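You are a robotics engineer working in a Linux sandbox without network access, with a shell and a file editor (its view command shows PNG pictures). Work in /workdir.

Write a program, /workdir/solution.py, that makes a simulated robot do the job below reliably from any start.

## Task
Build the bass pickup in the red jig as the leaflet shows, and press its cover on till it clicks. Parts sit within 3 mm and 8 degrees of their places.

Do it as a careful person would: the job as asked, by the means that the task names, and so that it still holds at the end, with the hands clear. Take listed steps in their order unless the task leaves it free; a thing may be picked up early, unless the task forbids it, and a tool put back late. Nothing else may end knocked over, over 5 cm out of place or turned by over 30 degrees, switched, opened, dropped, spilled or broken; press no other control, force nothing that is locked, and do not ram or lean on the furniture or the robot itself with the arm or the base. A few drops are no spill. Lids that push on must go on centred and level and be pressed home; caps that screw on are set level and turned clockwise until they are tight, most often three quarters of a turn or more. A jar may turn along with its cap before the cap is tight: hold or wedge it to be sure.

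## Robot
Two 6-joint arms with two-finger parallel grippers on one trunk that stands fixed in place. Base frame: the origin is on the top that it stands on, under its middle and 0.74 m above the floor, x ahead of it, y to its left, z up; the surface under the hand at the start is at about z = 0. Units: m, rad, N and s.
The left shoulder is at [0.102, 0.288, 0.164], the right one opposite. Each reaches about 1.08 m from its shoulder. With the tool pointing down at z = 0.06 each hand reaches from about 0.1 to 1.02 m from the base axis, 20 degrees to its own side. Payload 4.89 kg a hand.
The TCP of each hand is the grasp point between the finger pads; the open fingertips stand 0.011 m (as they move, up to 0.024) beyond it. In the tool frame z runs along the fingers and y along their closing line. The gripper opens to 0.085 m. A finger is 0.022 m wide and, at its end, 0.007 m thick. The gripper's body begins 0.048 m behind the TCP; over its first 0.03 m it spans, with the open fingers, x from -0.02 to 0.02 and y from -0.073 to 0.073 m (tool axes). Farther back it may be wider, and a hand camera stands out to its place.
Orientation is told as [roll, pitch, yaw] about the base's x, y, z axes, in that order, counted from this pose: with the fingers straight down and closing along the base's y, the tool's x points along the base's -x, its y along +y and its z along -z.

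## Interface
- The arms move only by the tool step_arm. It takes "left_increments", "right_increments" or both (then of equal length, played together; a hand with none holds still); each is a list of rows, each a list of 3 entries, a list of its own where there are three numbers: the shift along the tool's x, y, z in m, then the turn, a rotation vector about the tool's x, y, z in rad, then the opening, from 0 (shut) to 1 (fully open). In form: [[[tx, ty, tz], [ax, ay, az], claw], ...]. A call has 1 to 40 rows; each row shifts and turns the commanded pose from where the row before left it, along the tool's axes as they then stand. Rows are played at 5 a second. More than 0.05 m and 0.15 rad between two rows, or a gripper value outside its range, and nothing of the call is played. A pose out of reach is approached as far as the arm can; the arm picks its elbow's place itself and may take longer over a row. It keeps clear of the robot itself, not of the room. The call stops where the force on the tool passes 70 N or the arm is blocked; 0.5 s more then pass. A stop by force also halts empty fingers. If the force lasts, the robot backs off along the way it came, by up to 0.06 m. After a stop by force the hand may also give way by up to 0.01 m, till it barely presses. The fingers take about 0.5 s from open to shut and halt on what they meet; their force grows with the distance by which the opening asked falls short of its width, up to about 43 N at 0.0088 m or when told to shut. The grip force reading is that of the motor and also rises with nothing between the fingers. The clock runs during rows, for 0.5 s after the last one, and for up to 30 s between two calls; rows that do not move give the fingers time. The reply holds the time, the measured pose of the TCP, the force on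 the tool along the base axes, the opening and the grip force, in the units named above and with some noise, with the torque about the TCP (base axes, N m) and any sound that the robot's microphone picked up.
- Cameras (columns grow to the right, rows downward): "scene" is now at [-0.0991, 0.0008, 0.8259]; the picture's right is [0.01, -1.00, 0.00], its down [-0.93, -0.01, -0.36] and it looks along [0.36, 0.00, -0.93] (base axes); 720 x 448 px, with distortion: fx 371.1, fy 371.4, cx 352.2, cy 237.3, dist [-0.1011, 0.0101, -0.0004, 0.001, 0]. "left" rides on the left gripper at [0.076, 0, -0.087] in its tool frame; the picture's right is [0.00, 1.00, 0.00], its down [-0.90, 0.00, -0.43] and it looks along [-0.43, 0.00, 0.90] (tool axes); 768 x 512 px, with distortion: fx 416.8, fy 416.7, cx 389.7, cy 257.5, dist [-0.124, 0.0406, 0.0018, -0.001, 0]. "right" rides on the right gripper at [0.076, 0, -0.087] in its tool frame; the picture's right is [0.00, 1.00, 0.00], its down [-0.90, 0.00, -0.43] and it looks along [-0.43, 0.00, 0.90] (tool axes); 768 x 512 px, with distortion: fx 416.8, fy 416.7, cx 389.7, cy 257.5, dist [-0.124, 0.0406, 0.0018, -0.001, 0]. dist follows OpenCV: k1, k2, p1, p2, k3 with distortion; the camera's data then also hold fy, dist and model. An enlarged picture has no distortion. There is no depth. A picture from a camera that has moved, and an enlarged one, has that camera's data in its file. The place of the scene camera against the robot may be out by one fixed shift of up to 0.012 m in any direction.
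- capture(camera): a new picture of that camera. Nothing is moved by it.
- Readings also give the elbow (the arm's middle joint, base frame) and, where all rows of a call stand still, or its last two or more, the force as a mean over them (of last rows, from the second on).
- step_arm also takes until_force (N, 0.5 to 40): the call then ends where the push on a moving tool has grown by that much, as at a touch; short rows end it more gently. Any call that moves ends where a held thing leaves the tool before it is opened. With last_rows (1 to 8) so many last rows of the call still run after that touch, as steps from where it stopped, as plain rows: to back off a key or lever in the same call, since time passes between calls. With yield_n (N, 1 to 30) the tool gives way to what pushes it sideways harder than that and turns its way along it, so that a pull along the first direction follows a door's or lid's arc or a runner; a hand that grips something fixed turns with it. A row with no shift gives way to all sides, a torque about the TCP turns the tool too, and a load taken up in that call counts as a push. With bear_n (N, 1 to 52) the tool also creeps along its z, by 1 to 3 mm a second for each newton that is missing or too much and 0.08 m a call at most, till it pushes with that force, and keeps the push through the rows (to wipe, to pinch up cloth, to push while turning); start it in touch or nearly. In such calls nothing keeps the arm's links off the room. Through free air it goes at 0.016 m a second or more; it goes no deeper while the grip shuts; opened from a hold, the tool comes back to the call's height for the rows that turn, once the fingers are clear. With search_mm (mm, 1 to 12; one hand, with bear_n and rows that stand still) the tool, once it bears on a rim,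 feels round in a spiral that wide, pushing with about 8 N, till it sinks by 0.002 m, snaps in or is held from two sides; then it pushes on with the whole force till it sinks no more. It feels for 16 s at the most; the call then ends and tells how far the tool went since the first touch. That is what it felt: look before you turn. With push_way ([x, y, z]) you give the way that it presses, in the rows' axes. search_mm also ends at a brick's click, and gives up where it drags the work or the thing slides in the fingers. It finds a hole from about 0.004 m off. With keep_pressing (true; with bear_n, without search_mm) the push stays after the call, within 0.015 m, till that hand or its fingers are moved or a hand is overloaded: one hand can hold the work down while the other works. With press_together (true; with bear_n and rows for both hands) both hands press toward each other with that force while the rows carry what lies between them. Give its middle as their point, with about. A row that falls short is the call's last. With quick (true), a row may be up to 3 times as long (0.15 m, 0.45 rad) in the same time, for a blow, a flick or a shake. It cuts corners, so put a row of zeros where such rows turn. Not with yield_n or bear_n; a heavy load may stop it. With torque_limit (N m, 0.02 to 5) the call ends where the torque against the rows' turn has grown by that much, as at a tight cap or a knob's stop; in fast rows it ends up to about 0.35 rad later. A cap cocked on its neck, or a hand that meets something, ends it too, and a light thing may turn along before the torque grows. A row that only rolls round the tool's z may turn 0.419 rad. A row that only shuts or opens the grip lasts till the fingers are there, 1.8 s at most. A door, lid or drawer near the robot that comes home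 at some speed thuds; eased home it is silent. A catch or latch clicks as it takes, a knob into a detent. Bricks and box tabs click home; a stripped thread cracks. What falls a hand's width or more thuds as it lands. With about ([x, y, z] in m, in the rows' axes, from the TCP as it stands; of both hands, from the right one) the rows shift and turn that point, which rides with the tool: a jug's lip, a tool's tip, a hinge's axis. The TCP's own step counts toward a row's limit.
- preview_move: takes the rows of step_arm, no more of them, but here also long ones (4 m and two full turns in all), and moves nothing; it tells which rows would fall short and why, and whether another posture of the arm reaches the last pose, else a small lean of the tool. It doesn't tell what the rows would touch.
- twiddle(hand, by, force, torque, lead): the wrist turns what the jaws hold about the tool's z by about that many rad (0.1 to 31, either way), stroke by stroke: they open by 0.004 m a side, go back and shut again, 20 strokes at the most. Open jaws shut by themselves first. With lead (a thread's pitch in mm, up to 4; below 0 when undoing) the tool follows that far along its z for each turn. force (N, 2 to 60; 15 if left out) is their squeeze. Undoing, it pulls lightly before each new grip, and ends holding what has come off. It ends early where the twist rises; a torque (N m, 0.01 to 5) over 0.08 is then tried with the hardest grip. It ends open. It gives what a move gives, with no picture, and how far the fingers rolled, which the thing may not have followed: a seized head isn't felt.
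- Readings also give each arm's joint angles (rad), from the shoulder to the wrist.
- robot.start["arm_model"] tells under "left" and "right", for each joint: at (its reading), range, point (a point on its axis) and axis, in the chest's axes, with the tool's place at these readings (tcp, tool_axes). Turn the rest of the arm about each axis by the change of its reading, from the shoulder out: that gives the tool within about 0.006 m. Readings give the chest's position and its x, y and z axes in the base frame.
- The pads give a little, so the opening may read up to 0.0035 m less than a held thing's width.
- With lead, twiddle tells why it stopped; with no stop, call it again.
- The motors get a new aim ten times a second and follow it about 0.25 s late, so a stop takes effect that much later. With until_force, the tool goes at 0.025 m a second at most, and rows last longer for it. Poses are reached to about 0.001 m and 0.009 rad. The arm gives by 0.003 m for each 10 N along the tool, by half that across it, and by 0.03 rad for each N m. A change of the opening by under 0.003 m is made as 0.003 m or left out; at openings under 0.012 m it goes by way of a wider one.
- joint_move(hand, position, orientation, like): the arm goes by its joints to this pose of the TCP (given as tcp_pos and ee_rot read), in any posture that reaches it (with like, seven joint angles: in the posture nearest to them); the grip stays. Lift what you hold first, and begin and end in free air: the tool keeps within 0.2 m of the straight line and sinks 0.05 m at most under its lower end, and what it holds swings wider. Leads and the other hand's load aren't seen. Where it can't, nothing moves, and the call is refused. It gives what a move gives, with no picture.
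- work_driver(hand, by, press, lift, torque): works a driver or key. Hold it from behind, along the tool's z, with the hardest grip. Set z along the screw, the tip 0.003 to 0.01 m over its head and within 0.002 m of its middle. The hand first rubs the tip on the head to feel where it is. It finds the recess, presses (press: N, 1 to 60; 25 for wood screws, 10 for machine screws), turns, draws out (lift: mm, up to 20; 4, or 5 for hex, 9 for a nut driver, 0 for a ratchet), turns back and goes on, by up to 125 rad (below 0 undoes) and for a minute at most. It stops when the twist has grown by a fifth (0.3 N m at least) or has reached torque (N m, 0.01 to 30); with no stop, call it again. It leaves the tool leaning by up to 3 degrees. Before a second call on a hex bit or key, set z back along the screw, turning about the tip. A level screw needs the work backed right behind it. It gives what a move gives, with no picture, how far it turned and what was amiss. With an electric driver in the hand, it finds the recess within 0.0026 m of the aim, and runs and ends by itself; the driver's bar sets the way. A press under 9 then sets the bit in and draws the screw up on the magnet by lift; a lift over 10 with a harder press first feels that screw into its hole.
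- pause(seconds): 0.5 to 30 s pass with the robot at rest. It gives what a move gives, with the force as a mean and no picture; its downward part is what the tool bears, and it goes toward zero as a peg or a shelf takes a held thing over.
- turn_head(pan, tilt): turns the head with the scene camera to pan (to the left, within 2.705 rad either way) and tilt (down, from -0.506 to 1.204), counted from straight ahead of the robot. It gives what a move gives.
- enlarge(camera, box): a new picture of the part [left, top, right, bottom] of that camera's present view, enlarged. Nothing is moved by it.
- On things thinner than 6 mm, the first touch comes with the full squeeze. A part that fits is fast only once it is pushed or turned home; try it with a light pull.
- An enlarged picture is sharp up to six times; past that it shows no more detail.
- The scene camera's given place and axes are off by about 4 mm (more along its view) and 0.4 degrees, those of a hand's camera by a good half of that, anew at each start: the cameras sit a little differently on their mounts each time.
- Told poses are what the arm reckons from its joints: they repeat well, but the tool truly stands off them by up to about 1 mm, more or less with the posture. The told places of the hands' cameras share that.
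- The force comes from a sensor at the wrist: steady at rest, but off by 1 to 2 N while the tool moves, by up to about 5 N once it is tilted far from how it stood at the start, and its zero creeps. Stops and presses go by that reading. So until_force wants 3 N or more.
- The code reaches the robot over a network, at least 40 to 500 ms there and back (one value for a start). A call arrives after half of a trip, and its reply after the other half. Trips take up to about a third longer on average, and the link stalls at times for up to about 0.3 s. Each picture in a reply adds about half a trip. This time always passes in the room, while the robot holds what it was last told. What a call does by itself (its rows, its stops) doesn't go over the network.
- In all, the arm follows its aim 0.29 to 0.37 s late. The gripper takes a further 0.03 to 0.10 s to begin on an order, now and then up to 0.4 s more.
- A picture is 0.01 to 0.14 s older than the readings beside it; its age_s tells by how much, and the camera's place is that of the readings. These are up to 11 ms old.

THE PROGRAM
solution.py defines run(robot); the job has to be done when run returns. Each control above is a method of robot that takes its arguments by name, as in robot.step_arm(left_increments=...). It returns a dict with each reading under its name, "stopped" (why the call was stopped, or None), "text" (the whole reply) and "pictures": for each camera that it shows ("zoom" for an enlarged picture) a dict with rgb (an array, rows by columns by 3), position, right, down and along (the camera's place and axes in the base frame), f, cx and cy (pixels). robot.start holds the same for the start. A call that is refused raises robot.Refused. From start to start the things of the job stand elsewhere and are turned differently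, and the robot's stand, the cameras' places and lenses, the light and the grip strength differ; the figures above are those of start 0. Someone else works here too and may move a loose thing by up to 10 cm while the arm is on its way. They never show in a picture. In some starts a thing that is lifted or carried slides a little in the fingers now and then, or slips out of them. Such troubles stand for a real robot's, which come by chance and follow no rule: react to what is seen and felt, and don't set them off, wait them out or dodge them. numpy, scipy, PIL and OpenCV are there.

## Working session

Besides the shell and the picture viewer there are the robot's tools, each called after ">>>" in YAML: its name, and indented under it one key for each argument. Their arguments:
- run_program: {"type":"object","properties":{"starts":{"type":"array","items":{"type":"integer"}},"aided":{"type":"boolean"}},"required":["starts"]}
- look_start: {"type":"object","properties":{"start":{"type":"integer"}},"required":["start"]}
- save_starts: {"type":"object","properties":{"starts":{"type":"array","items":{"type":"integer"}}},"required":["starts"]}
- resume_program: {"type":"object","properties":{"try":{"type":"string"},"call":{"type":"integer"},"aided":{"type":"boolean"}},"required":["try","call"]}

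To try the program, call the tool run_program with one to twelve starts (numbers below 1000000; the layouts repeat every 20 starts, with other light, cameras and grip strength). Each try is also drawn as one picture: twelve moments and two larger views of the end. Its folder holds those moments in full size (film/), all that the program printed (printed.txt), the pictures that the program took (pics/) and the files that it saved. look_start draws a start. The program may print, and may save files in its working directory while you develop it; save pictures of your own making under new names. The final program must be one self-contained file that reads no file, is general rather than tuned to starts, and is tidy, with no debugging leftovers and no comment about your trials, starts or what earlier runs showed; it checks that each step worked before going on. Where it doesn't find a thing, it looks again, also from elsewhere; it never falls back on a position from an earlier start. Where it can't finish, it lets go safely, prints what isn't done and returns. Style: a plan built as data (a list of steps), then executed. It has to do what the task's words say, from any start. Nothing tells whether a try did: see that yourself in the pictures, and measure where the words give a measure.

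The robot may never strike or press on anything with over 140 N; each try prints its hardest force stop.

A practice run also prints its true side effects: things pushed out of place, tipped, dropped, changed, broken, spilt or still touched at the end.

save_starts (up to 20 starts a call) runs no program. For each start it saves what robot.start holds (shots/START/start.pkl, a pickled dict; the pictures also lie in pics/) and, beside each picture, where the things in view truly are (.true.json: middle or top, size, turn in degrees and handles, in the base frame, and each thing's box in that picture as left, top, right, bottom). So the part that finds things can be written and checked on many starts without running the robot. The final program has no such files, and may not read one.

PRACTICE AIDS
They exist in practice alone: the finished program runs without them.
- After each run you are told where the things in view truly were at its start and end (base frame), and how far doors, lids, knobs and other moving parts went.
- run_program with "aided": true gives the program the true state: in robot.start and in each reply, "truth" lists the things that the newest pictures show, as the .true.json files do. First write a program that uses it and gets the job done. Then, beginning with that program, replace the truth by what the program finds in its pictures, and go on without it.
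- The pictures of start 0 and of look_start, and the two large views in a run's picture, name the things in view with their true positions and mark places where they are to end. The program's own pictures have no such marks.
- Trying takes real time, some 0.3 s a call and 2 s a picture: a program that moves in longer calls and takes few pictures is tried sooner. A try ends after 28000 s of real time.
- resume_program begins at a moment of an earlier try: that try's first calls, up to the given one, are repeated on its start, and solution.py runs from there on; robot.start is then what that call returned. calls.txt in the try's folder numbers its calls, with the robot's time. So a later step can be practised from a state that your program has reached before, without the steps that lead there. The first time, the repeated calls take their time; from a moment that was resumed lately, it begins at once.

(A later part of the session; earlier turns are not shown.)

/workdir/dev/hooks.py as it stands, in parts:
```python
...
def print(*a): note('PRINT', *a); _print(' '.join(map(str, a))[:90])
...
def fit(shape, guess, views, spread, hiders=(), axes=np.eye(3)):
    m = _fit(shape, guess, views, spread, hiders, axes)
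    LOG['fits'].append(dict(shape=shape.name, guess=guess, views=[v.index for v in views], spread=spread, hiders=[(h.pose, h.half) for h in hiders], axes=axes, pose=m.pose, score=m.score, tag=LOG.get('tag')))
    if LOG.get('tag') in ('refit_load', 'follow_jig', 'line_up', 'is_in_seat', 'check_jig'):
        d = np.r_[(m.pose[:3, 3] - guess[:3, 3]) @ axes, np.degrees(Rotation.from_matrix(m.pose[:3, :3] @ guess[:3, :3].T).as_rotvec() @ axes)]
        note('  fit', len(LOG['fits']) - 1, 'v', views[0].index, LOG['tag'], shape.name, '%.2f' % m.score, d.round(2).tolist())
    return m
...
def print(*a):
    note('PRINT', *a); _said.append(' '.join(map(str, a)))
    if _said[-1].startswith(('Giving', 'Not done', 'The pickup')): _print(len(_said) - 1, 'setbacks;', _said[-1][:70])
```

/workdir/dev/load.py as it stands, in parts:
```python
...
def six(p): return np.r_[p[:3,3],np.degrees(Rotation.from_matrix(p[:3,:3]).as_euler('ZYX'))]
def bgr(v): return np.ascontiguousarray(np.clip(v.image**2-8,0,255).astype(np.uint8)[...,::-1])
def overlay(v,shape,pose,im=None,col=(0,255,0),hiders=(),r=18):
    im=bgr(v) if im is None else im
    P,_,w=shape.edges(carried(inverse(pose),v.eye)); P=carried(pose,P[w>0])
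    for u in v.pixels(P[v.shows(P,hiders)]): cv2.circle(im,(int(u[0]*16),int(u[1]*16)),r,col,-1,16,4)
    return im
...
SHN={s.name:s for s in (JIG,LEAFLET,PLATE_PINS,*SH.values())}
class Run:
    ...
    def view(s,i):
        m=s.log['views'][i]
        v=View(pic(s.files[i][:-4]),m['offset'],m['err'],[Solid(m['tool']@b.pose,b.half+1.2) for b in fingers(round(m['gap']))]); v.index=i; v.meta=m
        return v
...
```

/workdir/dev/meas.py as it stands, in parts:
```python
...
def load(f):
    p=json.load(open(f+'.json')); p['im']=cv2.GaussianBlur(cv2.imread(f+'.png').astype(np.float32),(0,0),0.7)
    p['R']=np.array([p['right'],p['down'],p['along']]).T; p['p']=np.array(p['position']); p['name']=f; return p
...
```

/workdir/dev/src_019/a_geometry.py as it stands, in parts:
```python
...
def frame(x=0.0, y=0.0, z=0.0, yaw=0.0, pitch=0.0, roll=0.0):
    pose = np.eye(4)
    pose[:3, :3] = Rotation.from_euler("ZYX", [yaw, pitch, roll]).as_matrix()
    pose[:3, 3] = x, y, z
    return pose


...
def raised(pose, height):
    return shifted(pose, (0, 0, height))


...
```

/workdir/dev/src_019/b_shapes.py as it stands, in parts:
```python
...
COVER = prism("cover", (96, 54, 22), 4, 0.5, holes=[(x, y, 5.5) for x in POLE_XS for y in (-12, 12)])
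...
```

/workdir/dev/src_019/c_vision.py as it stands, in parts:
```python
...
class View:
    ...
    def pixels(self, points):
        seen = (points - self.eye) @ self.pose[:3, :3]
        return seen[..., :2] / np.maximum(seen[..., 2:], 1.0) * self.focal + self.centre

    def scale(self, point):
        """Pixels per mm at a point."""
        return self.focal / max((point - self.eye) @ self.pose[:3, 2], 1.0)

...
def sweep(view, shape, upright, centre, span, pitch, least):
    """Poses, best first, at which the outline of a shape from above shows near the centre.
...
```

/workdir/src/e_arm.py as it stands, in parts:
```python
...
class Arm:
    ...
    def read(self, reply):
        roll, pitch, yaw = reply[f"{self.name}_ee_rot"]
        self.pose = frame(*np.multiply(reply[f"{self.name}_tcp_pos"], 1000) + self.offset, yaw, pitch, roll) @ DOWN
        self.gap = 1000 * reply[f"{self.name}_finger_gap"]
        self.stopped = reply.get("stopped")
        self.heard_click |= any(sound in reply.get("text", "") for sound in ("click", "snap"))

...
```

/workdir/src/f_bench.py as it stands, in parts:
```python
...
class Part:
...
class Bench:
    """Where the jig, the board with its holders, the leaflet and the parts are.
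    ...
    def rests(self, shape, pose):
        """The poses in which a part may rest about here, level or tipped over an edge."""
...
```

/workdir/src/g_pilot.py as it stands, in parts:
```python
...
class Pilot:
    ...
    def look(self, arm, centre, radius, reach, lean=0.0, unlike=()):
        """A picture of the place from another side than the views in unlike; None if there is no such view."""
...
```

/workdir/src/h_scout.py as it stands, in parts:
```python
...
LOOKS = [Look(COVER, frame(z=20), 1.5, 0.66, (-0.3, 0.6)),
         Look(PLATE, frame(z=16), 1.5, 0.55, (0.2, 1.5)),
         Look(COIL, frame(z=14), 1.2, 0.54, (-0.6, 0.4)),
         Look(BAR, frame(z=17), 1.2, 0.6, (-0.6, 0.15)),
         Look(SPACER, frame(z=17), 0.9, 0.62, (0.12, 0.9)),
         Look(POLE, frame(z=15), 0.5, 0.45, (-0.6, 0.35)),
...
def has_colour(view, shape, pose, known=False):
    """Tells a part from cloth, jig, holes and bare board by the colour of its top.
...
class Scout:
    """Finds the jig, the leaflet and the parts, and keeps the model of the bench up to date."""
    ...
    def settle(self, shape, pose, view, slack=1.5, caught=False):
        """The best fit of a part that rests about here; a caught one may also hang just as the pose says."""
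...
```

```bash
cd /workdir; cat src/e_arm.py src/b_shapes.py src/d_robot.py; W=200 dev/notes.sh runs/023_start58 | grep -n -i "cover\|INJECT\|SETBACK" | head -40
```

```text
# ---------------------------------------------------------------- driving an arm

TOUCH_GIVE = 0.5


class Arm:
    """One arm: its readings, the pose that it was last told to take, and its camera."""

    def __init__(self, robot, name):
        self.robot, self.name, self.side = robot, name, 1 if name == "left" else -1
        self.optics = robot.start["pictures"][name]
        self.offset, self.lens_error = np.zeros(3), np.eye(4)
        self.heard_click, self.barred = False, []
        self.read(robot.start)
        self.aim, self.width, self.load = self.pose, FULL_GAP, None

    def read(self, reply):
        roll, pitch, yaw = reply[f"{self.name}_ee_rot"]
        self.pose = frame(*np.multiply(reply[f"{self.name}_tcp_pos"], 1000) + self.offset, yaw, pitch, roll) @ DOWN
        self.gap = 1000 * reply[f"{self.name}_finger_gap"]
        self.stopped = reply.get("stopped")
        self.heard_click |= any(sound in reply.get("text", "") for sound in ("click", "snap"))

    def shift_origin(self, shift):
        """Makes the arm's readings agree with the model of the bench."""
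        self.offset, self.pose, self.aim = self.offset + shift, shifted(self.pose, shift), shifted(self.aim, shift)

    def increments(self, poses):
        steps = [twist_of(inverse(a) @ b) for a, b in zip([self.aim, *poses], poses)]
        rows = [[(step[:3] / 1000).tolist(), step[3:].tolist(), min(self.width / FULL_GAP, 1.0)] for step in steps]
        return {f"{self.name}_increments": rows}

    def can_play(self, poses):
        """Asks the robot whether it reaches all of these poses."""
        sample = [poses[k] for k in np.unique(np.linspace(0, len(poses) - 1, 36).round().astype(int))]
        try:
            return "fall short" not in self.robot.preview_move(**self.increments(sample))["text"]
        except self.robot.Refused:
            return False

    def is_barred_from(self, pose):
        """Tells whether no way was found to a pose close to this one."""
        gaps = (twist_of(inverse(pose) @ other) for other in self.barred)
        return any(np.linalg.norm(gap[:3]) < 20 and np.linalg.norm(gap[3:]) < 0.12 for gap in gaps)

    def play(self, poses, **options):
        """Goes through the poses; tells whether it came to the last one."""
        for first in range(0, len(poses), 40):
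            batch = poses[first:first + 40]
            try:
                self.read(self.robot.step_arm(**self.increments(batch), **options))
            except self.robot.Refused as refusal:
                raise Setback(f"the {self.name} arm refuses a move: {refusal}") from refusal
            miss = twist_of(inverse(batch[-1]) @ self.pose)
            if self.stopped or "bear_n" in options or np.linalg.norm(miss[:3]) > 4 or np.linalg.norm(miss[3:]) > 0.04:
                self.aim = self.pose
                return False
            self.aim = batch[-1] @ twisted(miss * (0.5, 0.5, 0.5, 0.2, 0.2, 0.2) * (not options))
        return True

    def move(self, pose, step=20):
        return self.play([*line_between(self.aim, pose, step), pose])

    def feel(self, pose, force=4, step=5):
        """Goes slowly toward the pose; tells whether it touched something on the way."""
        return not self.play(line_between(self.aim, pose, step), until_force=force)

    def bear_down(self, force, radius):
        """Pushes straight down, while it goes once round a small circle and twists to and fro."""
        centre = frame(*self.aim[:3, 3])
        circle = [centre @ frame(*shift, yaw=0.01 * radius * twist) @ inverse(centre) @ self.aim
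                  for shift, twist in zip(around(np.zeros(3), radius), itertools.cycle((1, 0, -1, 0)))]
        self.play([self.aim] * 5 + circle + [self.aim] * 5, bear_n=force, push_way=(-self.aim[2, :3]).tolist())

    def height_above(self, pose):
        """How far above a pose the tool stands, where it bears lightly on something."""
        return self.pose[2, 3] + TOUCH_GIVE - pose[2, 3]

    def rise(self, height):
        return self.move(raised(self.aim, height), 8)

    def has_load(self):
        return self.load is not None and self.gap > self.load.width - PAD_GIVE

    def check_load(self):
        if self.load is not None and not self.has_load():
            raise Setback(f"the {self.load.part.shape.name} slipped out")

    def held_part(self):
        return Part(self.load.part.shape, self.pose @ self.load.pose)

    def grip(self, width):
        self.width = float(np.clip(width, 0, FULL_GAP))
        self.play([self.aim] * 3)

    def photograph(self, points):
        """An enlarged picture that takes in the points."""
        optics = self.optics
        height, width = np.shape(optics["rgb"])[:2]
        seen = carried(inverse(self.pose @ LENS), points)
        slopes = np.clip(seen[:, :2] / np.maximum(seen[:, 2:], 1), -1.2, 1.2)
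        squares, (k1, k2) = (slopes ** 2).sum(1, keepdims=True), optics.get("dist", (0, 0))[:2]
        pixels = slopes * (1 + k1 * squares + k2 * squares ** 2) * optics["f"] + (optics["cx"], optics["cy"])
        low, high = np.clip([pixels.min(0) - 10, pixels.max(0) + 10], 0, (width, height))
        size = np.array([width, height]) * max(((high - low) / (width, height)).max(), 1 / 5)
        corner = np.clip((low + high - size) / 2, 0, (width, height) - size)
        reply = self.robot.enlarge(camera=self.name, box=[int(v) for v in (*corner, *(corner + size))])
        blinds = [Solid(self.pose @ solid.pose, solid.half + 1.2) for solid in fingers(round(self.gap))]
        return View(reply["pictures"]["zoom"], self.offset, self.lens_error, blinds)


# ---------------------------------------------------------------- what the things look like

def rim(half, corner, z, slopes, at=(0, 0), weight=1.0, spacing=2.5, bevel=0.0):
    """Edge points round a rounded rectangle: place, tangent, the normals of both faces, weight, bevel.

    The slopes tell in degrees how far those normals point upward.
    """
    angles = (np.arange(257) + 0.5) * np.pi / 128
    outward = np.c_[np.cos(angles), np.sin(angles)]
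    line = np.sign(outward) * (np.array(half[:2]) - corner) + corner * outward + at
    run = np.r_[0, np.cumsum(np.linalg.norm(np.diff(line, axis=0), axis=1))]
    count = max(4 * round(run[-1] / spacing / 4), 12)
    x, y, angle = (np.interp((np.arange(count) + 0.5) * run[-1] / count, run, v) for v in (*line.T, angles))
    cos, sin, one = np.cos(angle), np.sin(angle), np.ones(count)
    faces = [np.c_[cos * np.cos(s), sin * np.cos(s), one * np.sin(s)] for s in np.radians(slopes)]
    end_bonus = 0.6 * (half[0] / half[1] - 1) * cos ** 8
    return np.c_[x, y, z * one, -sin, cos, 0 * one, faces[0], faces[1], weight * (1 + end_bonus), bevel * one]


def ring(radius, z, slopes=(90, 90), at=(0, 0), weight=1.0, spacing=2.0, bevel=0.0):
    return rim((radius, radius), radius, z, slopes, at, weight, spacing, bevel)


@dataclass(eq=False)
class Shape:
    """A kind of thing, about the middle of its body, with x along its length.

    Posts are upright round rods, given as x, y, radius, foot and top.
    """
    name: str
    half: np.ndarray
    corner: float
    rims: np.ndarray
    solids: list
    posts: tuple = ()

    @property
    def is_round(self):
        return self.half[0] == self.corner

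    def edges(self, eye):
        """Places, tangents and weights of the edges that face an eye given in the shape's frame."""
        places, tangents, one, other, weights, bevels = np.split(self.rims, [3, 6, 9, 12, 13], axis=1)
        a, b = ((unit(eye - places) * face).sum(1, keepdims=True) for face in (one, other))
        crest = unit(np.where(a * b > 0, one + other, np.abs(b) * one + np.abs(a) * other))
        edges = [np.c_[places + bevels * (crest - one - other), tangents, weights][np.maximum(a, b)[:, 0] > 0.08]]
        for x, y, radius, foot, top in self.posts:
            out_x, out_y = unit(eye[:2] - (x, y)) * radius
            edges.append([(x - out_y * side, y + out_x * side, z, 0, 0, 1, 0.7)
                          for side in (-1, 1) for z in np.linspace(foot, top, 13)])
        edges = np.vstack(edges)
        return edges[:, :3], edges[:, 3:6], edges[:, 6]


def prism(name, size, corner, bevel, holes=(), marks=(), extras=(), posts=(), foot_weight=0.3):
    half = np.array(size) / 2
    spacing = max(half[0] / 15, 2.0)
    rims = [rim(half, corner, half[2], (90, 0), spacing=spacing, bevel=bevel),
            rim(half, corner, -half[2], (-90, 0), weight=foot_weight, spacing=spacing, bevel=bevel),
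            *(ring(radius, half[2], at=(x, y)) for x, y, radius in holes), *marks]
    return Shape(name, half, corner, np.vstack(rims), [Solid(np.eye(4), half, corner), *extras], posts)


PINS = [(x, y) for x in (-40, 40) for y in (-12, 12)]
POLE_XS = (-28.5, -9.5, 9.5, 28.5)
RECESS = 2.4

JIG = prism("jig", (139.0, 89.2, 14), 7, 0, foot_weight=0,
            marks=[rim((49, 28), 1, 7, (90, 90), weight=0.5, spacing=4.5)])
PLATE = prism("baseplate", (96, 54, 2.5), 3, 0.6, posts=[(x, y, 1.5, 3, 18) for x, y in PINS],
              marks=[ring(radius, z, slopes, pin, 0.5) for pin in PINS for radius, z, slopes in ((0.8, 19.25, (90, 45)), (1.5, 18.55, (45, 0)))],
              extras=[*(block((x - 1.5, x + 1.5), (y - 1.5, y + 1.5), (1.25, 19.25), 1.5) for x, y in PINS),
                      *(block((-23, 23), (y - 0.6, y + 0.6), (1.25, 2.25)) for y in (-7.8, 7.8))])
PLATE_PINS = Shape("baseplate's pins", PLATE.half, PLATE.corner, PLATE.rims[PLATE.rims[:, 2] > 5], PLATE.solids, PLATE.posts)
SPACER = prism("spacer", (46, 10, 6), 1, 0.2, holes=[(x, 0, 2.05) for x in (-12, 12)])
BAR = prism("alnico bar", (68, 13, 6), 1, 0.6)
COIL = prism("coil", (90, 23, 12), 11.5, 0.3, holes=[(x, 0, 5.2) for x in POLE_XS] + [(x, 0, 2.0) for x in (-40, 40)])
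COVER = prism("cover", (96, 54, 22), 4, 0.5, holes=[(x, y, 5.5) for x in POLE_XS for y in (-12, 12)])
POLE = Shape("pole piece", np.array([4.75, 4.75, 11]), 4.75,
             np.vstack([ring(radius, side * z, side * np.array(slopes), spacing=1.0) for side in (-1, 1)
                        for radius, z, slopes in ((3.75, 11, (90, 45)), (4.75, 10, (45, 0)))]),
             [Solid(np.eye(4), np.array([4.75, 4.75, 11]), 4.75)], [(0, 0, 4.75, -9, 9)])
LEAFLET = prism("leaflet", (420, 302, 2), 1, 0, foot_weight=0)
LEAFLET_LEAN = frame(0, -76, 134, roll=-np.radians(60))


# ---------------------------------------------------------------- the robot's shape and joints

DOWN = np.diag([-1.0, 1.0, -1.0, 1.0])
LENS = twisted([75.8, 0, -87.1, 0, 0, 0]) @ frame(pitch=-0.445) @ frame(yaw=np.pi / 2)
FULL_GAP, PAD_GIVE = 85.2, 3.8
SHOULDER = np.array([60.0, -420.0, 164.0])
UPPER_ARM, FOREARM, SIDESTEP, WRIST, HAND = 425.0, 392.0, 134.0, 100.0, 242.0
JOINT_LOW = np.array([-2.9, -1.6, 0.15, -1.1, 0.3, -2.95])
JOINT_HIGH = np.array([2.9, 1.9, 2.775, 4.7, 2.85, 2.95])
HAND_BALLS = np.array([(0, -22, -68, 22), (0, 22, -68, 22), (0, 0, -95, 42), (0, 0, -125, 40), (55, 0, -112, 14), (82, 0, -100, 25)])
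BASE_BALLS = np.array([(60, -420, z, radius) for z, radius in ((30, 75), (70, 65), (110, 60), (164, 60))])
MAST = [block((-48, 48), (-48, 48), (0, 70), 48), block((-100, 72), (-34, 34), (60, 122), 15),
        Solid(frame(-85, 0, 470, pitch=-0.2), np.array([24.0, 24.0, 380.0]), 24)]


def finger_reach(gap):
    """How far the fingertips stand beyond the TCP."""
    return np.sqrt(57.15 ** 2 - (gap / 2 - 5) ** 2) - 33.0


@lru_cache(maxsize=None)
def fingers(gap):
    """The pads, backs and links of both fingers, in the tool frame."""
    tip, inner = finger_reach(gap), gap / 2
    swing = np.arcsin(37.6 / 57.15) - np.arcsin((inner - 5) / 57.15)
    knuckle, crank = (inner + 8, tip - 45), (30.6 + 32 * np.cos(swing - 0.13), -84.5 + 32 * np.sin(swing - 0.13))
    solids = []
    for side in (-1, 1):
        def at(y, z):
            return side * y, z
        solids += [block((-11, 11), (side * inner, side * (inner + back)), (tip - start, tip - end))
                   for back, start, end in ((7.5, 0, 10), (11, 10, 19), (15, 19, 45))]
        solids += [strut(at(*knuckle), at(12.7, -78), 39, 13),
                   strut(at(inner + 25, tip - 51), at(*crank), 28, 14),
                   strut(at(*knuckle), at(inner + 25, tip - 51), 28, 14)]
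    return solids


@lru_cache(maxsize=None)
def finger_balls(gap):
    return np.vstack([solid.skin(5.5 if solid.half[0] < 12 else 14) for solid in fingers(gap)])


def mirrored(poses, side):
    """The left arm is the mirror image of the right one."""
    flip = np.array([1.0, -side, 1.0, 1.0])
    return poses * flip[:, None] * flip


def arm_axes(heading):
    zero = np.zeros_like(heading)
    return np.stack([np.cos(heading), np.sin(heading), zero], -1), np.stack([-np.sin(heading), np.cos(heading), zero], -1)


def joints_for(poses, side):
    """Joint angles, elbow up, for an array of tool poses; NaN where there are none."""
    poses = mirrored(np.asarray(poses).reshape(-1, 4, 4), side)
    along = poses[:, :3, 2]
    wrist = poses[:, :3, 3] - HAND * along - SHOULDER
    with np.errstate(invalid="ignore"):
        heading = np.arctan2(wrist[:, 1], wrist[:, 0]) - np.arcsin(SIDESTEP / np.hypot(wrist[:, 0], wrist[:, 1]))
        ahead, aside = arm_axes(heading)
        link = unit(np.cross(along, aside))
        out, up = ((wrist - WRIST * link) * ahead).sum(1), (wrist - WRIST * link)[:, 2]
        elbow = np.arccos((out ** 2 + up ** 2 - UPPER_ARM ** 2 - FOREARM ** 2) / (2 * UPPER_ARM * FOREARM))
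    lift = np.arctan2(out, up) - np.arctan2(FOREARM * np.sin(elbow), UPPER_ARM + FOREARM * np.cos(elbow))
    nod = lift + elbow + np.arctan2(link[:, 2], (link * ahead).sum(1))
    lean = np.arccos(np.clip((along * aside).sum(1), -1, 1))
    roll = np.arctan2((link * poses[:, :3, 1]).sum(1), -(link * poses[:, :3, 0]).sum(1))
    return np.stack([heading, lift, elbow, nod, lean, roll], 1)


def posture(joints, side):
    """The tool poses at these joint angles, and balls that cover the arm from shoulder to flange."""
    heading, lift, elbow, nod, lean, roll = joints.T
    ahead, aside = arm_axes(heading)

    def pointing(angle):
        return ahead * np.sin(angle)[:, None] + np.outer(np.cos(angle), [0, 0, 1])

    bend = SHOULDER + UPPER_ARM * pointing(lift)
    end = bend + FOREARM * pointing(lift + elbow)
    link = pointing(lift + elbow - nod + np.pi / 2)
    wrist = end + SIDESTEP * aside + WRIST * link
    along = aside * np.cos(lean)[:, None] + np.cross(aside, link) * np.sin(lean)[:, None]
    across = np.cross(link, along) * np.sin(roll)[:, None] - link * np.cos(roll)[:, None]
    poses = np.tile(np.eye(4), (len(joints), 1, 1))
    poses[:, :3] = np.stack([across, np.cross(along, across), along, wrist + HAND * along], 2)
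    limbs = [(SHOULDER + 40 * aside, SHOULDER + 158 * aside, 60, 5),
             (SHOULDER + 138 * aside, bend + 138 * aside, 52, 12),
             (bend + 27 * aside, bend + 147 * aside, 56, 4),
             (bend + 7 * aside, end + 7 * aside, 40, 12),
             (end - 13 * aside, end + SIDESTEP * aside, 42, 6),
             (wrist - 110 * link, wrist + 10 * link, 42, 5),
             (wrist - 20 * along, wrist + 90 * along, 42, 5)]
    balls = np.stack([np.c_[a + (b - a) * k, np.full(len(joints), radius)]
                      for a, b, radius, count in limbs for k in np.linspace(0, 1, count)], 1)
    return mirrored(poses, side), balls * [1, -side, 1, 1]


def ball_gap(a, b):
    return (np.linalg.norm(a[:, :, None, :3] - b[:, None, :, :3], axis=3) - a[:, :, None, 3] - b[:, None, :, 3]).min((1, 2))


def placed_balls(poses, balls):
    centres = np.einsum("nij,kj->nki", poses[:, :3, :3], balls[:, :3]) + poses[:, None, :3, 3]
    return np.concatenate([centres, np.broadcast_to(balls[:, 3:], centres.shape[:2] + (1,))], 2)


def arm_balls(poses, side, gap):
    """For each tool pose, balls round the arm from its base to its fingers; None if it cannot take them all."""
    joints = joints_for(poses, side)
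    if not ((joints > JOINT_LOW) & (joints < JOINT_HIGH)).all():
        return None
    limbs = posture(joints, side)[1]
    base = np.tile(BASE_BALLS * (1, -side, 1, 1), (len(joints), 1, 1))
    hand = placed_balls(poses, np.vstack([HAND_BALLS, finger_balls(gap)[::20]]))
    root, forearm, wrist = np.concatenate([base, limbs[:, :17]], 1), limbs[:, 21:33], limbs[:, 33:]
    if min(ball_gap(hand, root).min() - 28, ball_gap(wrist, root).min() - 40, ball_gap(hand, forearm).min() - 22) < 0:
        return None
    return np.concatenate([base, limbs, hand[:, :len(HAND_BALLS)]], 1)
22: 114  221.8 take SETBACK the baseplate slipped out
23: 114  221.8 fetch SETBACK the baseplate slipped out
45: 149  285.2 confirm SETBACK the baseplate is not home
84: 217  390.3 INJECT drop spacer [330.51,1.12,75.98,0.63,0.0,0.0]
85: 219  392.7 fetch SETBACK the spacer slipped out
111: 262  461.4 fetch SETBACK the alnico bar slipped out
153: 330  567.7 fetch SETBACK the coil slipped out
214: 433  738.8 INJECT drop pole piece [319.1,-2.06,60.38,0.39,-0.25,-0.14]
215: 435  741.8 fetch SETBACK the pole piece slipped out
311: 584  993.4 ==== STEP cover on till it clicks
312: 588  999.1 approach True v117 cover [409.08,176.71,20.1,85.78,-0.0,0.0] 0.84 left w54 open66 tilt0 hold[0.0,0.0,16.75]
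315: 595 1011.1 INJECT drop cover [331.46,-12.28,75.19,90.81,0.0,0.17]
316: 597 1014.1 fetch SETBACK the cover slipped out
317: 597 1014.1 PRINT cover on till it clicks: the cover slipped out
395: 836 1373.7 fetch SETBACK no cover is in sight
396: 836 1373.7 PRINT cover on till it clicks: no cover is in sight
399: 844 1391.9 fetch SETBACK no cover is in sight
400: 844 1391.9 PRINT cover on till it clicks: no cover is in sight
403: 852 1409.2 fetch SETBACK no cover is in sight
404: 852 1409.2 PRINT cover on till it clicks: no cover is in sight
407: 860 1426.0 fetch SETBACK no cover is in sight
408: 860 1426.0 PRINT cover on till it clicks: no cover is in sight
411: 868 1442.1 fetch SETBACK no cover is in sight
412: 868 1442.1 PRINT cover on till it clicks: no cover is in sight
415: 876 1457.3 fetch SETBACK no cover is in sight
416: 876 1457.3 PRINT cover on till it clicks: no cover is in sight
419: 884 1472.1 fetch SETBACK no cover is in sight
420: 884 1472.1 PRINT cover on till it clicks: no cover is in sight
422: 886 1477.1 PRINT Not done: cover on till it clicks
```

View /workdir/runs/023_start58/film.png

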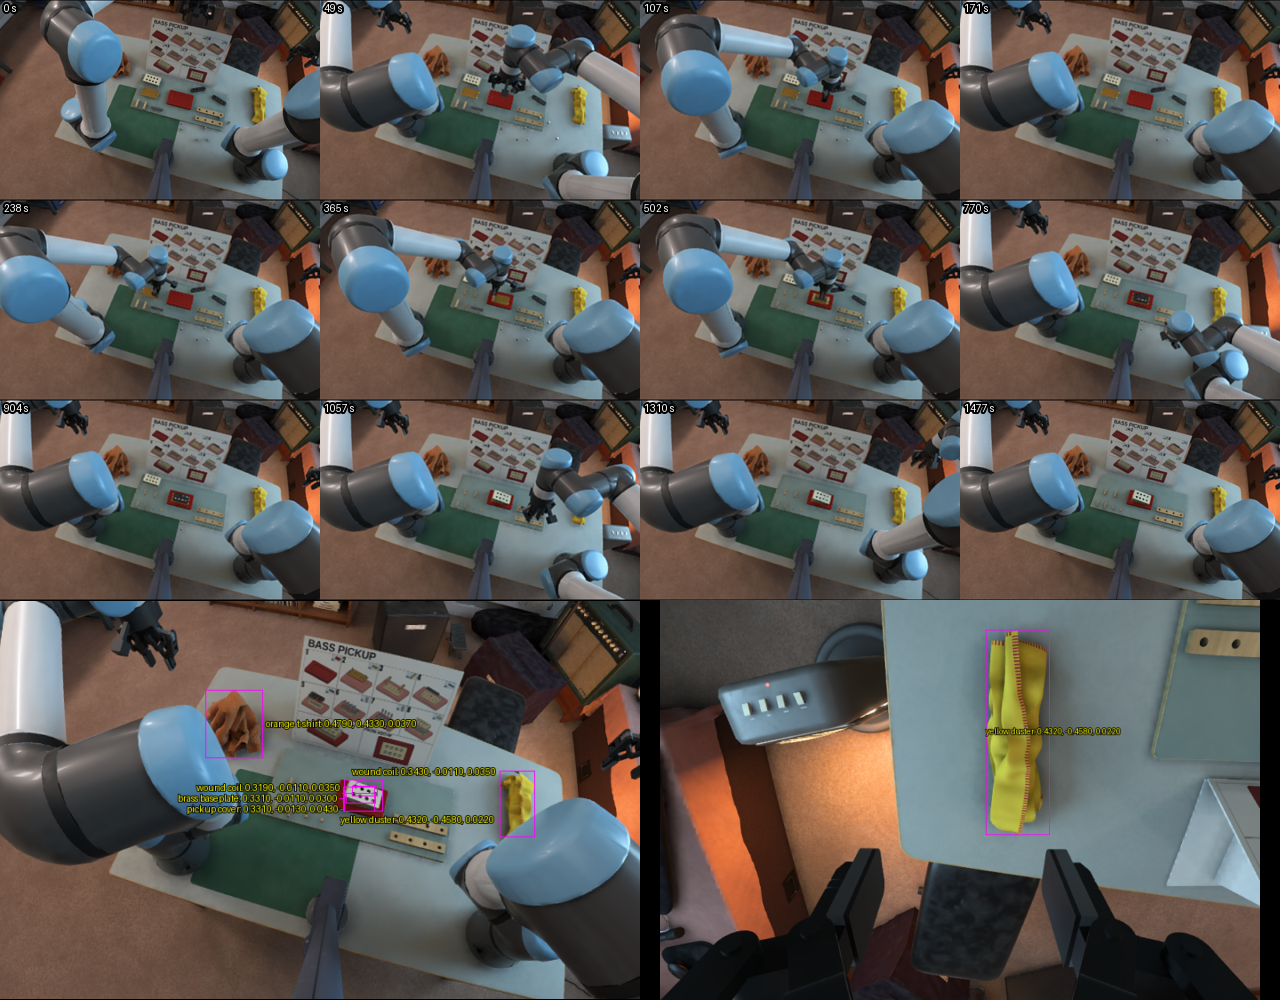

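```bash
cd /workdir; grep -n "" runs/023_start58/notes.txt | awk -F: '$1>=1' | grep -A30 "INJECT drop cover" | cut -c1-200 | head -50; cat dev/t_g.py; cat dev/load.py; cat dev/hooks.py
```

```text
315: 595 1011.1 INJECT drop cover [331.46, -12.28, 75.19, 90.81, 0.0, 0.17]
316: 597 1014.1 fetch SETBACK the cover slipped out
317: 597 1014.1 PRINT cover on till it clicks: the cover slipped out
318: 600 1016.9   fit 764 v 118 check_jig jig 0.75 [0.08, -0.0, -0.02, -0.0, 0.01, -0.01]
319: 603 1020.1 search [332. -11.  16.] (110,)  v119
320: 606 1025.5 search [142. 160.  16.] () {'lean': 0.0} v120
321: 609 1029.1 search [312. 159.  16.] () {'lean': 0.0} v121
322: 612 1032.5 search [482. 158.  16.] () {'lean': 0.0} v122
323: 615 1036.3 search [481. -12.  16.] () {'lean': 0.0} v123
324: 618 1039.7 search [311. -11.  16.] () {'lean': 0.0} v124
325: 621 1043.7 search [141. -10.  16.] () {'lean': 0.0} v125
326: 626 1056.8 search [ 140. -180.   16.] () {'lean': 0.0} v126
327: 629 1060.7 search [ 310. -181.   16.] () {'lean': 0.0} v127
328: 632 1064.3 search [ 480. -182.   16.] () {'lean': 0.0} v128
329: 635 1068.0 search [ 479. -352.   16.] () {'lean': 0.0} v129
330: 638 1071.8 search [ 309. -351.   16.] () {'lean': 0.0} v130
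331: 639 1071.8   PREVIEW right hand would fall short: row 8 (row 8: the arm would meet the robot's body; short by 0.003 m and 0.017 rad; no clear posture reaches the last pose from here; it does with
332: 640 1071.8   PREVIEW right hand would fall short: row 8 (row 8: the arm would meet the robot's body; short by 0.003 m and 0.017 rad; no clear posture reaches the last pose from here; it does with
333: 641 1071.8   PREVIEW right hand would fall short: row 10 (row 10: the arm would meet the robot's body; short by 0.006 m and 0.0 rad; no clear posture reaches the last pose from here; it does with
334: 644 1076.6 search [ 139. -350.   16.] () {'lean': 0.0} v131
335: 647 1082.4 search [396. -96.  16.] () {'lean': 0.0} v132
336: 650 1086.1 search [226. -96.  16.] () {'lean': 0.0} v133
337: 653 1089.9 search [ 56. -95.  16.] () {'lean': 0.0} v134
338: 656 1095.5 search [ 395. -266.   16.] () {'lean': 0.0} v135
339: 659 1099.1 search [ 225. -266.   16.] () {'lean': 0.0} v136
340: 662 1103.2 search [  55. -265.   16.] () {'lean': 0.0} v137
341: 665 1110.3 search [ 565. -267.   16.] () {'lean': 0.0} v138
342: 668 1114.8 search [ 394. -436.   16.] () {'lean': 0.0} v139
343: 671 1118.4 search [ 224. -436.   16.] () {'lean': 0.0} v140
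344: 674 1122.2 search [  54. -435.   16.] () {'lean': 0.0} v141
345: 677 1128.2 search [ 564. -437.   16.] () {'lean': 0.0} v142
exec(open('/workdir/dev/load.py').read())
import types
r=Run('runs/019_start44'); st=pickle.loads(r.log['states']['rear coil onto its pins'])
b=Bench(st['jig'],st['board'],st['leaflet']); b.parts=[Part(SHN[p[0]],p[1],p[2],p[3]) for p in st['parts']]
sc=Scout(types.SimpleNamespace(bench=b)); v=r.view(57); sc.scan(v,np.array([344.,37,16]),110,[COIL,POLE,COVER]); im=bgr(v)
for p in b.loose():
    if b.is_on_jig(p): print(p.shape.name,six(p.pose),p.score); overlay(v,p.shape,p.pose,im,r=10)
c=v.pixels(b.jig[:3,3]).astype(int); cv2.imwrite('dev/m.png',cv2.resize(im[max(c[1]-150,0):c[1]+150,max(c[0]-200,0):c[0]+200],None,fx=2,fy=2))
import glob,json,os,pickle,sys,time
for _f in sorted(glob.glob('/workdir/src/*.py')): exec(compile(open(_f).read(),_f,'exec'))
sys.path.insert(0,'/workdir/dev'); from mont import mont
np.set_printoptions(precision=2,suppress=True,linewidth=200)
def pic(f):
    p=json.load(open(f+'.json')); p['rgb']=cv2.imread(f+'.png')[...,::-1]; return p
def view_of(f,err=np.eye(4),gap=85.2,off=np.zeros(3)):
    v=View(pic(f),off,err,[]); T=v.told@inverse(LENS); v.blinds=[Solid(T@s.pose,s.half+2) for s in fingers(gap)]; v.name=f; return v
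def six(p): return np.r_[p[:3,3],np.degrees(Rotation.from_matrix(p[:3,:3]).as_euler('ZYX'))]
def bgr(v): return np.ascontiguousarray(np.clip(v.image**2-8,0,255).astype(np.uint8)[...,::-1])
def overlay(v,shape,pose,im=None,col=(0,255,0),hiders=(),r=18):
    im=bgr(v) if im is None else im
    P,_,w=shape.edges(carried(inverse(pose),v.eye)); P=carried(pose,P[w>0])
    for u in v.pixels(P[v.shows(P,hiders)]): cv2.circle(im,(int(u[0]*16),int(u[1]*16)),r,col,-1,16,4)
    return im
LAY=json.load(open('/workdir/dev/layouts.json'))
SH={'brass baseplate':PLATE,'maple spacer':SPACER,'alnico bar':BAR,'wound coil':COIL,'pole piece':POLE,'pickup cover':COVER}
SHN={s.name:s for s in (JIG,LEAFLET,PLATE_PINS,*SH.values())}
class Run:
    def __init__(s,d):
        s.d=d; s.log=pickle.load(open(d+'/log.pkl','rb')); s.start=int(d.split('start')[-1])
        s.files=sorted(glob.glob(d+'/pics/*_zoom.png'),key=lambda f:int(os.path.basename(f).split('_')[0])); s.c={}
        s.files=s.files[len(s.files)-len(s.log['views']):]
    def view(s,i):
        m=s.log['views'][i]
        v=View(pic(s.files[i][:-4]),m['offset'],m['err'],[Solid(m['tool']@b.pose,b.half+1.2) for b in fingers(round(m['gap']))]); v.index=i; v.meta=m
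        return v
    def truth(s): return [(SH[t['name']],np.array(t['centre'])*1e3,t) for t in LAY[str(s.start%20)] if t['name'] in SH]
SURVEYS=sorted(glob.glob('/workdir/runs/01[234]_start*'))
# ---- development hooks
import pickle, time as _time, traceback as _tb
LOG = dict(views=[], fits=[], notes=[], calls=[])
def six(p): return np.round(np.r_[p[:3, 3], np.degrees(Rotation.from_matrix(p[:3, :3]).as_euler('ZYX'))], 2).tolist()
class _Counting:
    def __init__(s, robot): s.r = robot; s.n = 0; s.start = robot.start; s.Refused = robot.Refused; s.t = 0; LOG['robot'] = s
    def __getattr__(s, name):
        def call(**kw):
            s.n += 1; out = getattr(s.r, name)(**kw); s.t = out.get('time_s', s.t)
            if name == 'preview_move' and 'fall short' in out['text']: note('  PREVIEW', out['text'].replace('\n', ' / ')[:330], 'rows', len(next(iter(kw.values()))))
            if name == 'step_arm':
                side = 'left' if 'left_increments' in kw else 'right'
                extra = [l for l in out['text'].split('\n') if not l.startswith(('left', 'right', 'time_s', 'chest', 'head'))]
                LOG['calls'].append((s.n, {k: v for k, v in kw.items() if 'incr' not in k}, {k: v for k, v in out.items() if k != 'pictures'}))
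                if len(kw) > 1 or extra or out['stopped']:
                    note('  call', {k: v for k, v in kw.items() if 'incr' not in k}, 'z', out[side + '_tcp_pos'][2], 'F', out[side + '_wrist_force'], 'M', out[side + '_moment'], 'gap', out[side + '_finger_gap'], extra)
            return out
        return call
def note(*a):
    r = LOG.get('robot'); LOG['notes'].append(f"{r.n:4d} {r.t:6.1f} " + ' '.join(str(x) for x in a))
_print = print
def print(*a): note('PRINT', *a); _print(' '.join(map(str, a))[:90])
_photo = Arm.photograph
def _photograph(self, points):
    v = _photo(self, points); v.index = len(LOG['views'])
    LOG['views'].append(dict(n=self.robot.n, arm=self.name, offset=self.offset.copy(), err=self.lens_error.copy(), tool=self.pose.copy(), gap=self.gap, told=v.told, tag=LOG.get('tag')))
    return v
Arm.photograph = _photograph
_fit = fit
def fit(shape, guess, views, spread, hiders=(), axes=np.eye(3)):
    m = _fit(shape, guess, views, spread, hiders, axes)
    LOG['fits'].append(dict(shape=shape.name, guess=guess, views=[v.index for v in views], spread=spread, hiders=[(h.pose, h.half) for h in hiders], axes=axes, pose=m.pose, score=m.score, tag=LOG.get('tag')))
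    if LOG.get('tag') in ('refit_load', 'follow_jig', 'line_up', 'is_in_seat', 'check_jig'):
        d = np.r_[(m.pose[:3, 3] - guess[:3, 3]) @ axes, np.degrees(Rotation.from_matrix(m.pose[:3, :3] @ guess[:3, :3].T).as_rotvec() @ axes)]
        note('  fit', len(LOG['fits']) - 1, 'v', views[0].index, LOG['tag'], shape.name, '%.2f' % m.score, d.round(2).tolist())
    return m
def _wrap(cls, name, say=None):
    f = getattr(cls, name, None)
    if f is None: return
    def g(*a, **k):
        old = LOG.get('tag'); LOG['tag'] = name
        try:
            out = f(*a, **k)
        except Setback as e:
            note(name, 'SETBACK', e); raise
        finally: LOG['tag'] = old
        if say: note(name, say(out, *a, **k))
        return out
    setattr(cls, name, g)
def _parts(b): return ' | '.join(f"{p.shape.name[:4]} {np.round(p.pose[:3, 3]).astype(int).tolist()} t{np.degrees(tilt_of(p.pose)):.0f} {p.score:.2f}" for p in b.loose())
def _g(g, part): return None if g is None else f"{g.arm.name} w{g.width} open{g.opening} tilt{np.degrees(tilt_of(part.pose @ g.hold)):.0f} hold{six(g.hold)[:3]}"
for _n in ('refit_load', 'follow_jig', 'check_jig', 'line_up', 'find_jig', 'find_leaflet', 'insert', 'confirm', 'fetch', 'recover'): _wrap(Scout, _n); _wrap(Builder, _n)
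_wrap(Scout, 'is_in_seat', lambda o, *a: o)
_wrap(Scout, 'calibrate', lambda o, s, a: f"{a.name} {(twist_of(a.lens_error) * [1, 1, 1, 1e3, 1e3, 1e3]).round(2)} {a.offset.round(2)} jig {six(s.bench.jig)}")
_wrap(Builder, 'prepare', lambda o, s, *a: _parts(s.bench))
_wrap(Scout, 'search', lambda o, s, c, *a, **k: f"{c.round()} {a} {k or ''} v{len(LOG['views']) - 1}")
_wrap(Scout, 'inspect', lambda o, s, p, *a: f"{p.shape.name} {six(p.pose)} {p.score:.2f} {p in s.bench.parts}")
_wrap(Builder, 'approach', lambda o, s, p, g: f"{o} v{len(LOG['views']) - 1} {p.shape.name} {six(p.pose)} {p.score:.2f} {_g(g, p)}")
_wrap(Builder, 'take', lambda o, s, p, g: f"gap {g.arm.gap:.1f}")
_wrap(Builder, 'set_down', lambda o, s, arm, goal: six(goal))
_wrap(Builder, 'height_felt', lambda o, s, *a: round(o, 2))
def _save_state(b, name):
    idx = {id(p): i for i, p in enumerate(b.bench.parts)}
    st = dict(n=LOG['robot'].n, tried=b.bench.tried, jig=b.bench.jig, board=b.bench.board, leaflet=b.bench.leaflet, parts=[(p.shape.name, p.pose, p.score, p.seated) for p in b.bench.parts],
              fitted=[(s.title, idx[id(p)]) for s, p in b.fitted.items()], working=b.pilot.working and b.pilot.working.name,
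              arms=[(a.offset, a.lens_error, a.aim, a.width, {k: a.optics[k] for k in ('f', 'cx', 'cy', 'dist') if k in a.optics}) for a in b.pilot.arms])
    LOG.setdefault('states', {})[name] = pickle.dumps(st)
_carry_out = Builder.carry_out
def _co(s, step):
    _save_state(s, step.title); note('==== STEP', step.title); return _carry_out(s, step)
Builder.carry_out = _co
def save_log():
    LOG.pop('robot', None); pickle.dump(LOG, open('log.pkl', 'wb')); open('notes.txt', 'w').write('\n'.join(LOG['notes']) + '\n')
_run = run
def run(robot):
    robot = _Counting(robot)
    try: _run(robot)
    except Exception: _print(_tb.format_exc()[-300:]); note(_tb.format_exc())
    finally: save_log()
import warnings; warnings.simplefilter('ignore')
_said = []
def print(*a):
    note('PRINT', *a); _said.append(' '.join(map(str, a)))
    if _said[-1].startswith(('Giving', 'Not done', 'The pickup')): _print(len(_said) - 1, 'setbacks;', _said[-1][:70])
```

```bash
cd /workdir; export OMP_NUM_THREADS=1 OPENBLAS_NUM_THREADS=1; cat > dev/t_re.py <<'E'
exec(open('/workdir/dev/load.py').read())
import types
def bench_at(r,title):
    k=next(k for k in r.log['states'] if k.startswith(title)); st=pickle.loads(r.log['states'][k])
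    b=Bench(st['jig'],st['board'],st['leaflet']); b.parts=[Part(SHN[p[0]],p[1],p[2],p[3]) for p in st['parts']]
    return b,Scout(types.SimpleNamespace(bench=b))
def crop(v,im,c,half=60,size=600):
    p=v.pixels(np.array(c,float)).astype(int); s=int(half*v.scale(np.array(c,float)))
    im=cv2.copyMakeBorder(im,s*2,s*2,s*2,s*2,0); p=p+2*s
    return cv2.resize(im[p[1]-s:p[1]+s,p[0]-s:p[0]+s],(size,size),interpolation=cv2.INTER_CUBIC)
def why(sc,v,look,c,span,n=6):
    for rough in sweep(v,look.shape,look.stance,np.array(c)*(1,1,0),span,look.pitch,0.55*look.least)[:n]:
        m=sc.settle(look.shape,rough.pose,v)
        print(look.shape.name,'rough',six(rough.pose)[:4],'%.2f'%rough.score,has_colour(v,look.shape,rough.pose),'->',six(m.pose),'%.2f'%m.score,has_colour(v,look.shape,m.pose))
E
cat > dev/t1.py <<'E'
exec(open('/workdir/dev/t_re.py').read())
r=Run('runs/023_start58'); b,sc=bench_at(r,'cover'); v=r.view(119); c=b.jig[:3,3]
why(sc,v,LOOKS[0],c,110)
seat=b.jig@frame(z=18)
for p in b.rests(COVER,seat): print(six(p))
m=sc.settle(COVER,seat,v,0.8,True); print(six(m.pose),m.score)
m=fit(COVER,raised(seat,9),[v],(2,2,3,0.1,0.1,0.03)); print(six(m.pose),m.score)
cv2.imwrite('dev/m.png',np.hstack([crop(v,bgr(v),c+(0,0,30),80),crop(v,overlay(v,COVER,m.pose,r=10),c+(0,0,30),80)]))
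E
python3 dev/t1.py
```

```text
cover rough [331.46 -15.72  20.    90.  ] 0.70 True -> [331.57 -16.45  56.06  89.34   0.     0.  ] 0.47 True
cover rough [331.46 -35.22  20.    90.  ] 0.48 True -> [331.49 -33.31  56.11  89.48   0.    -0.  ] 0.29 True
cover rough [331.46   3.78  20.    90.  ] 0.44 True -> [332.25   1.42  56.07  90.17   0.    -0.  ] 0.44 True
[331.46 -11.22  56.13  90.17   0.     0.  ]
[332.36 -11.93  56.14  90.25  -0.     0.  ] 0.3476371727099173
[331.52 -14.07  46.14  89.15  -8.74   0.28] 0.76338145190193
```

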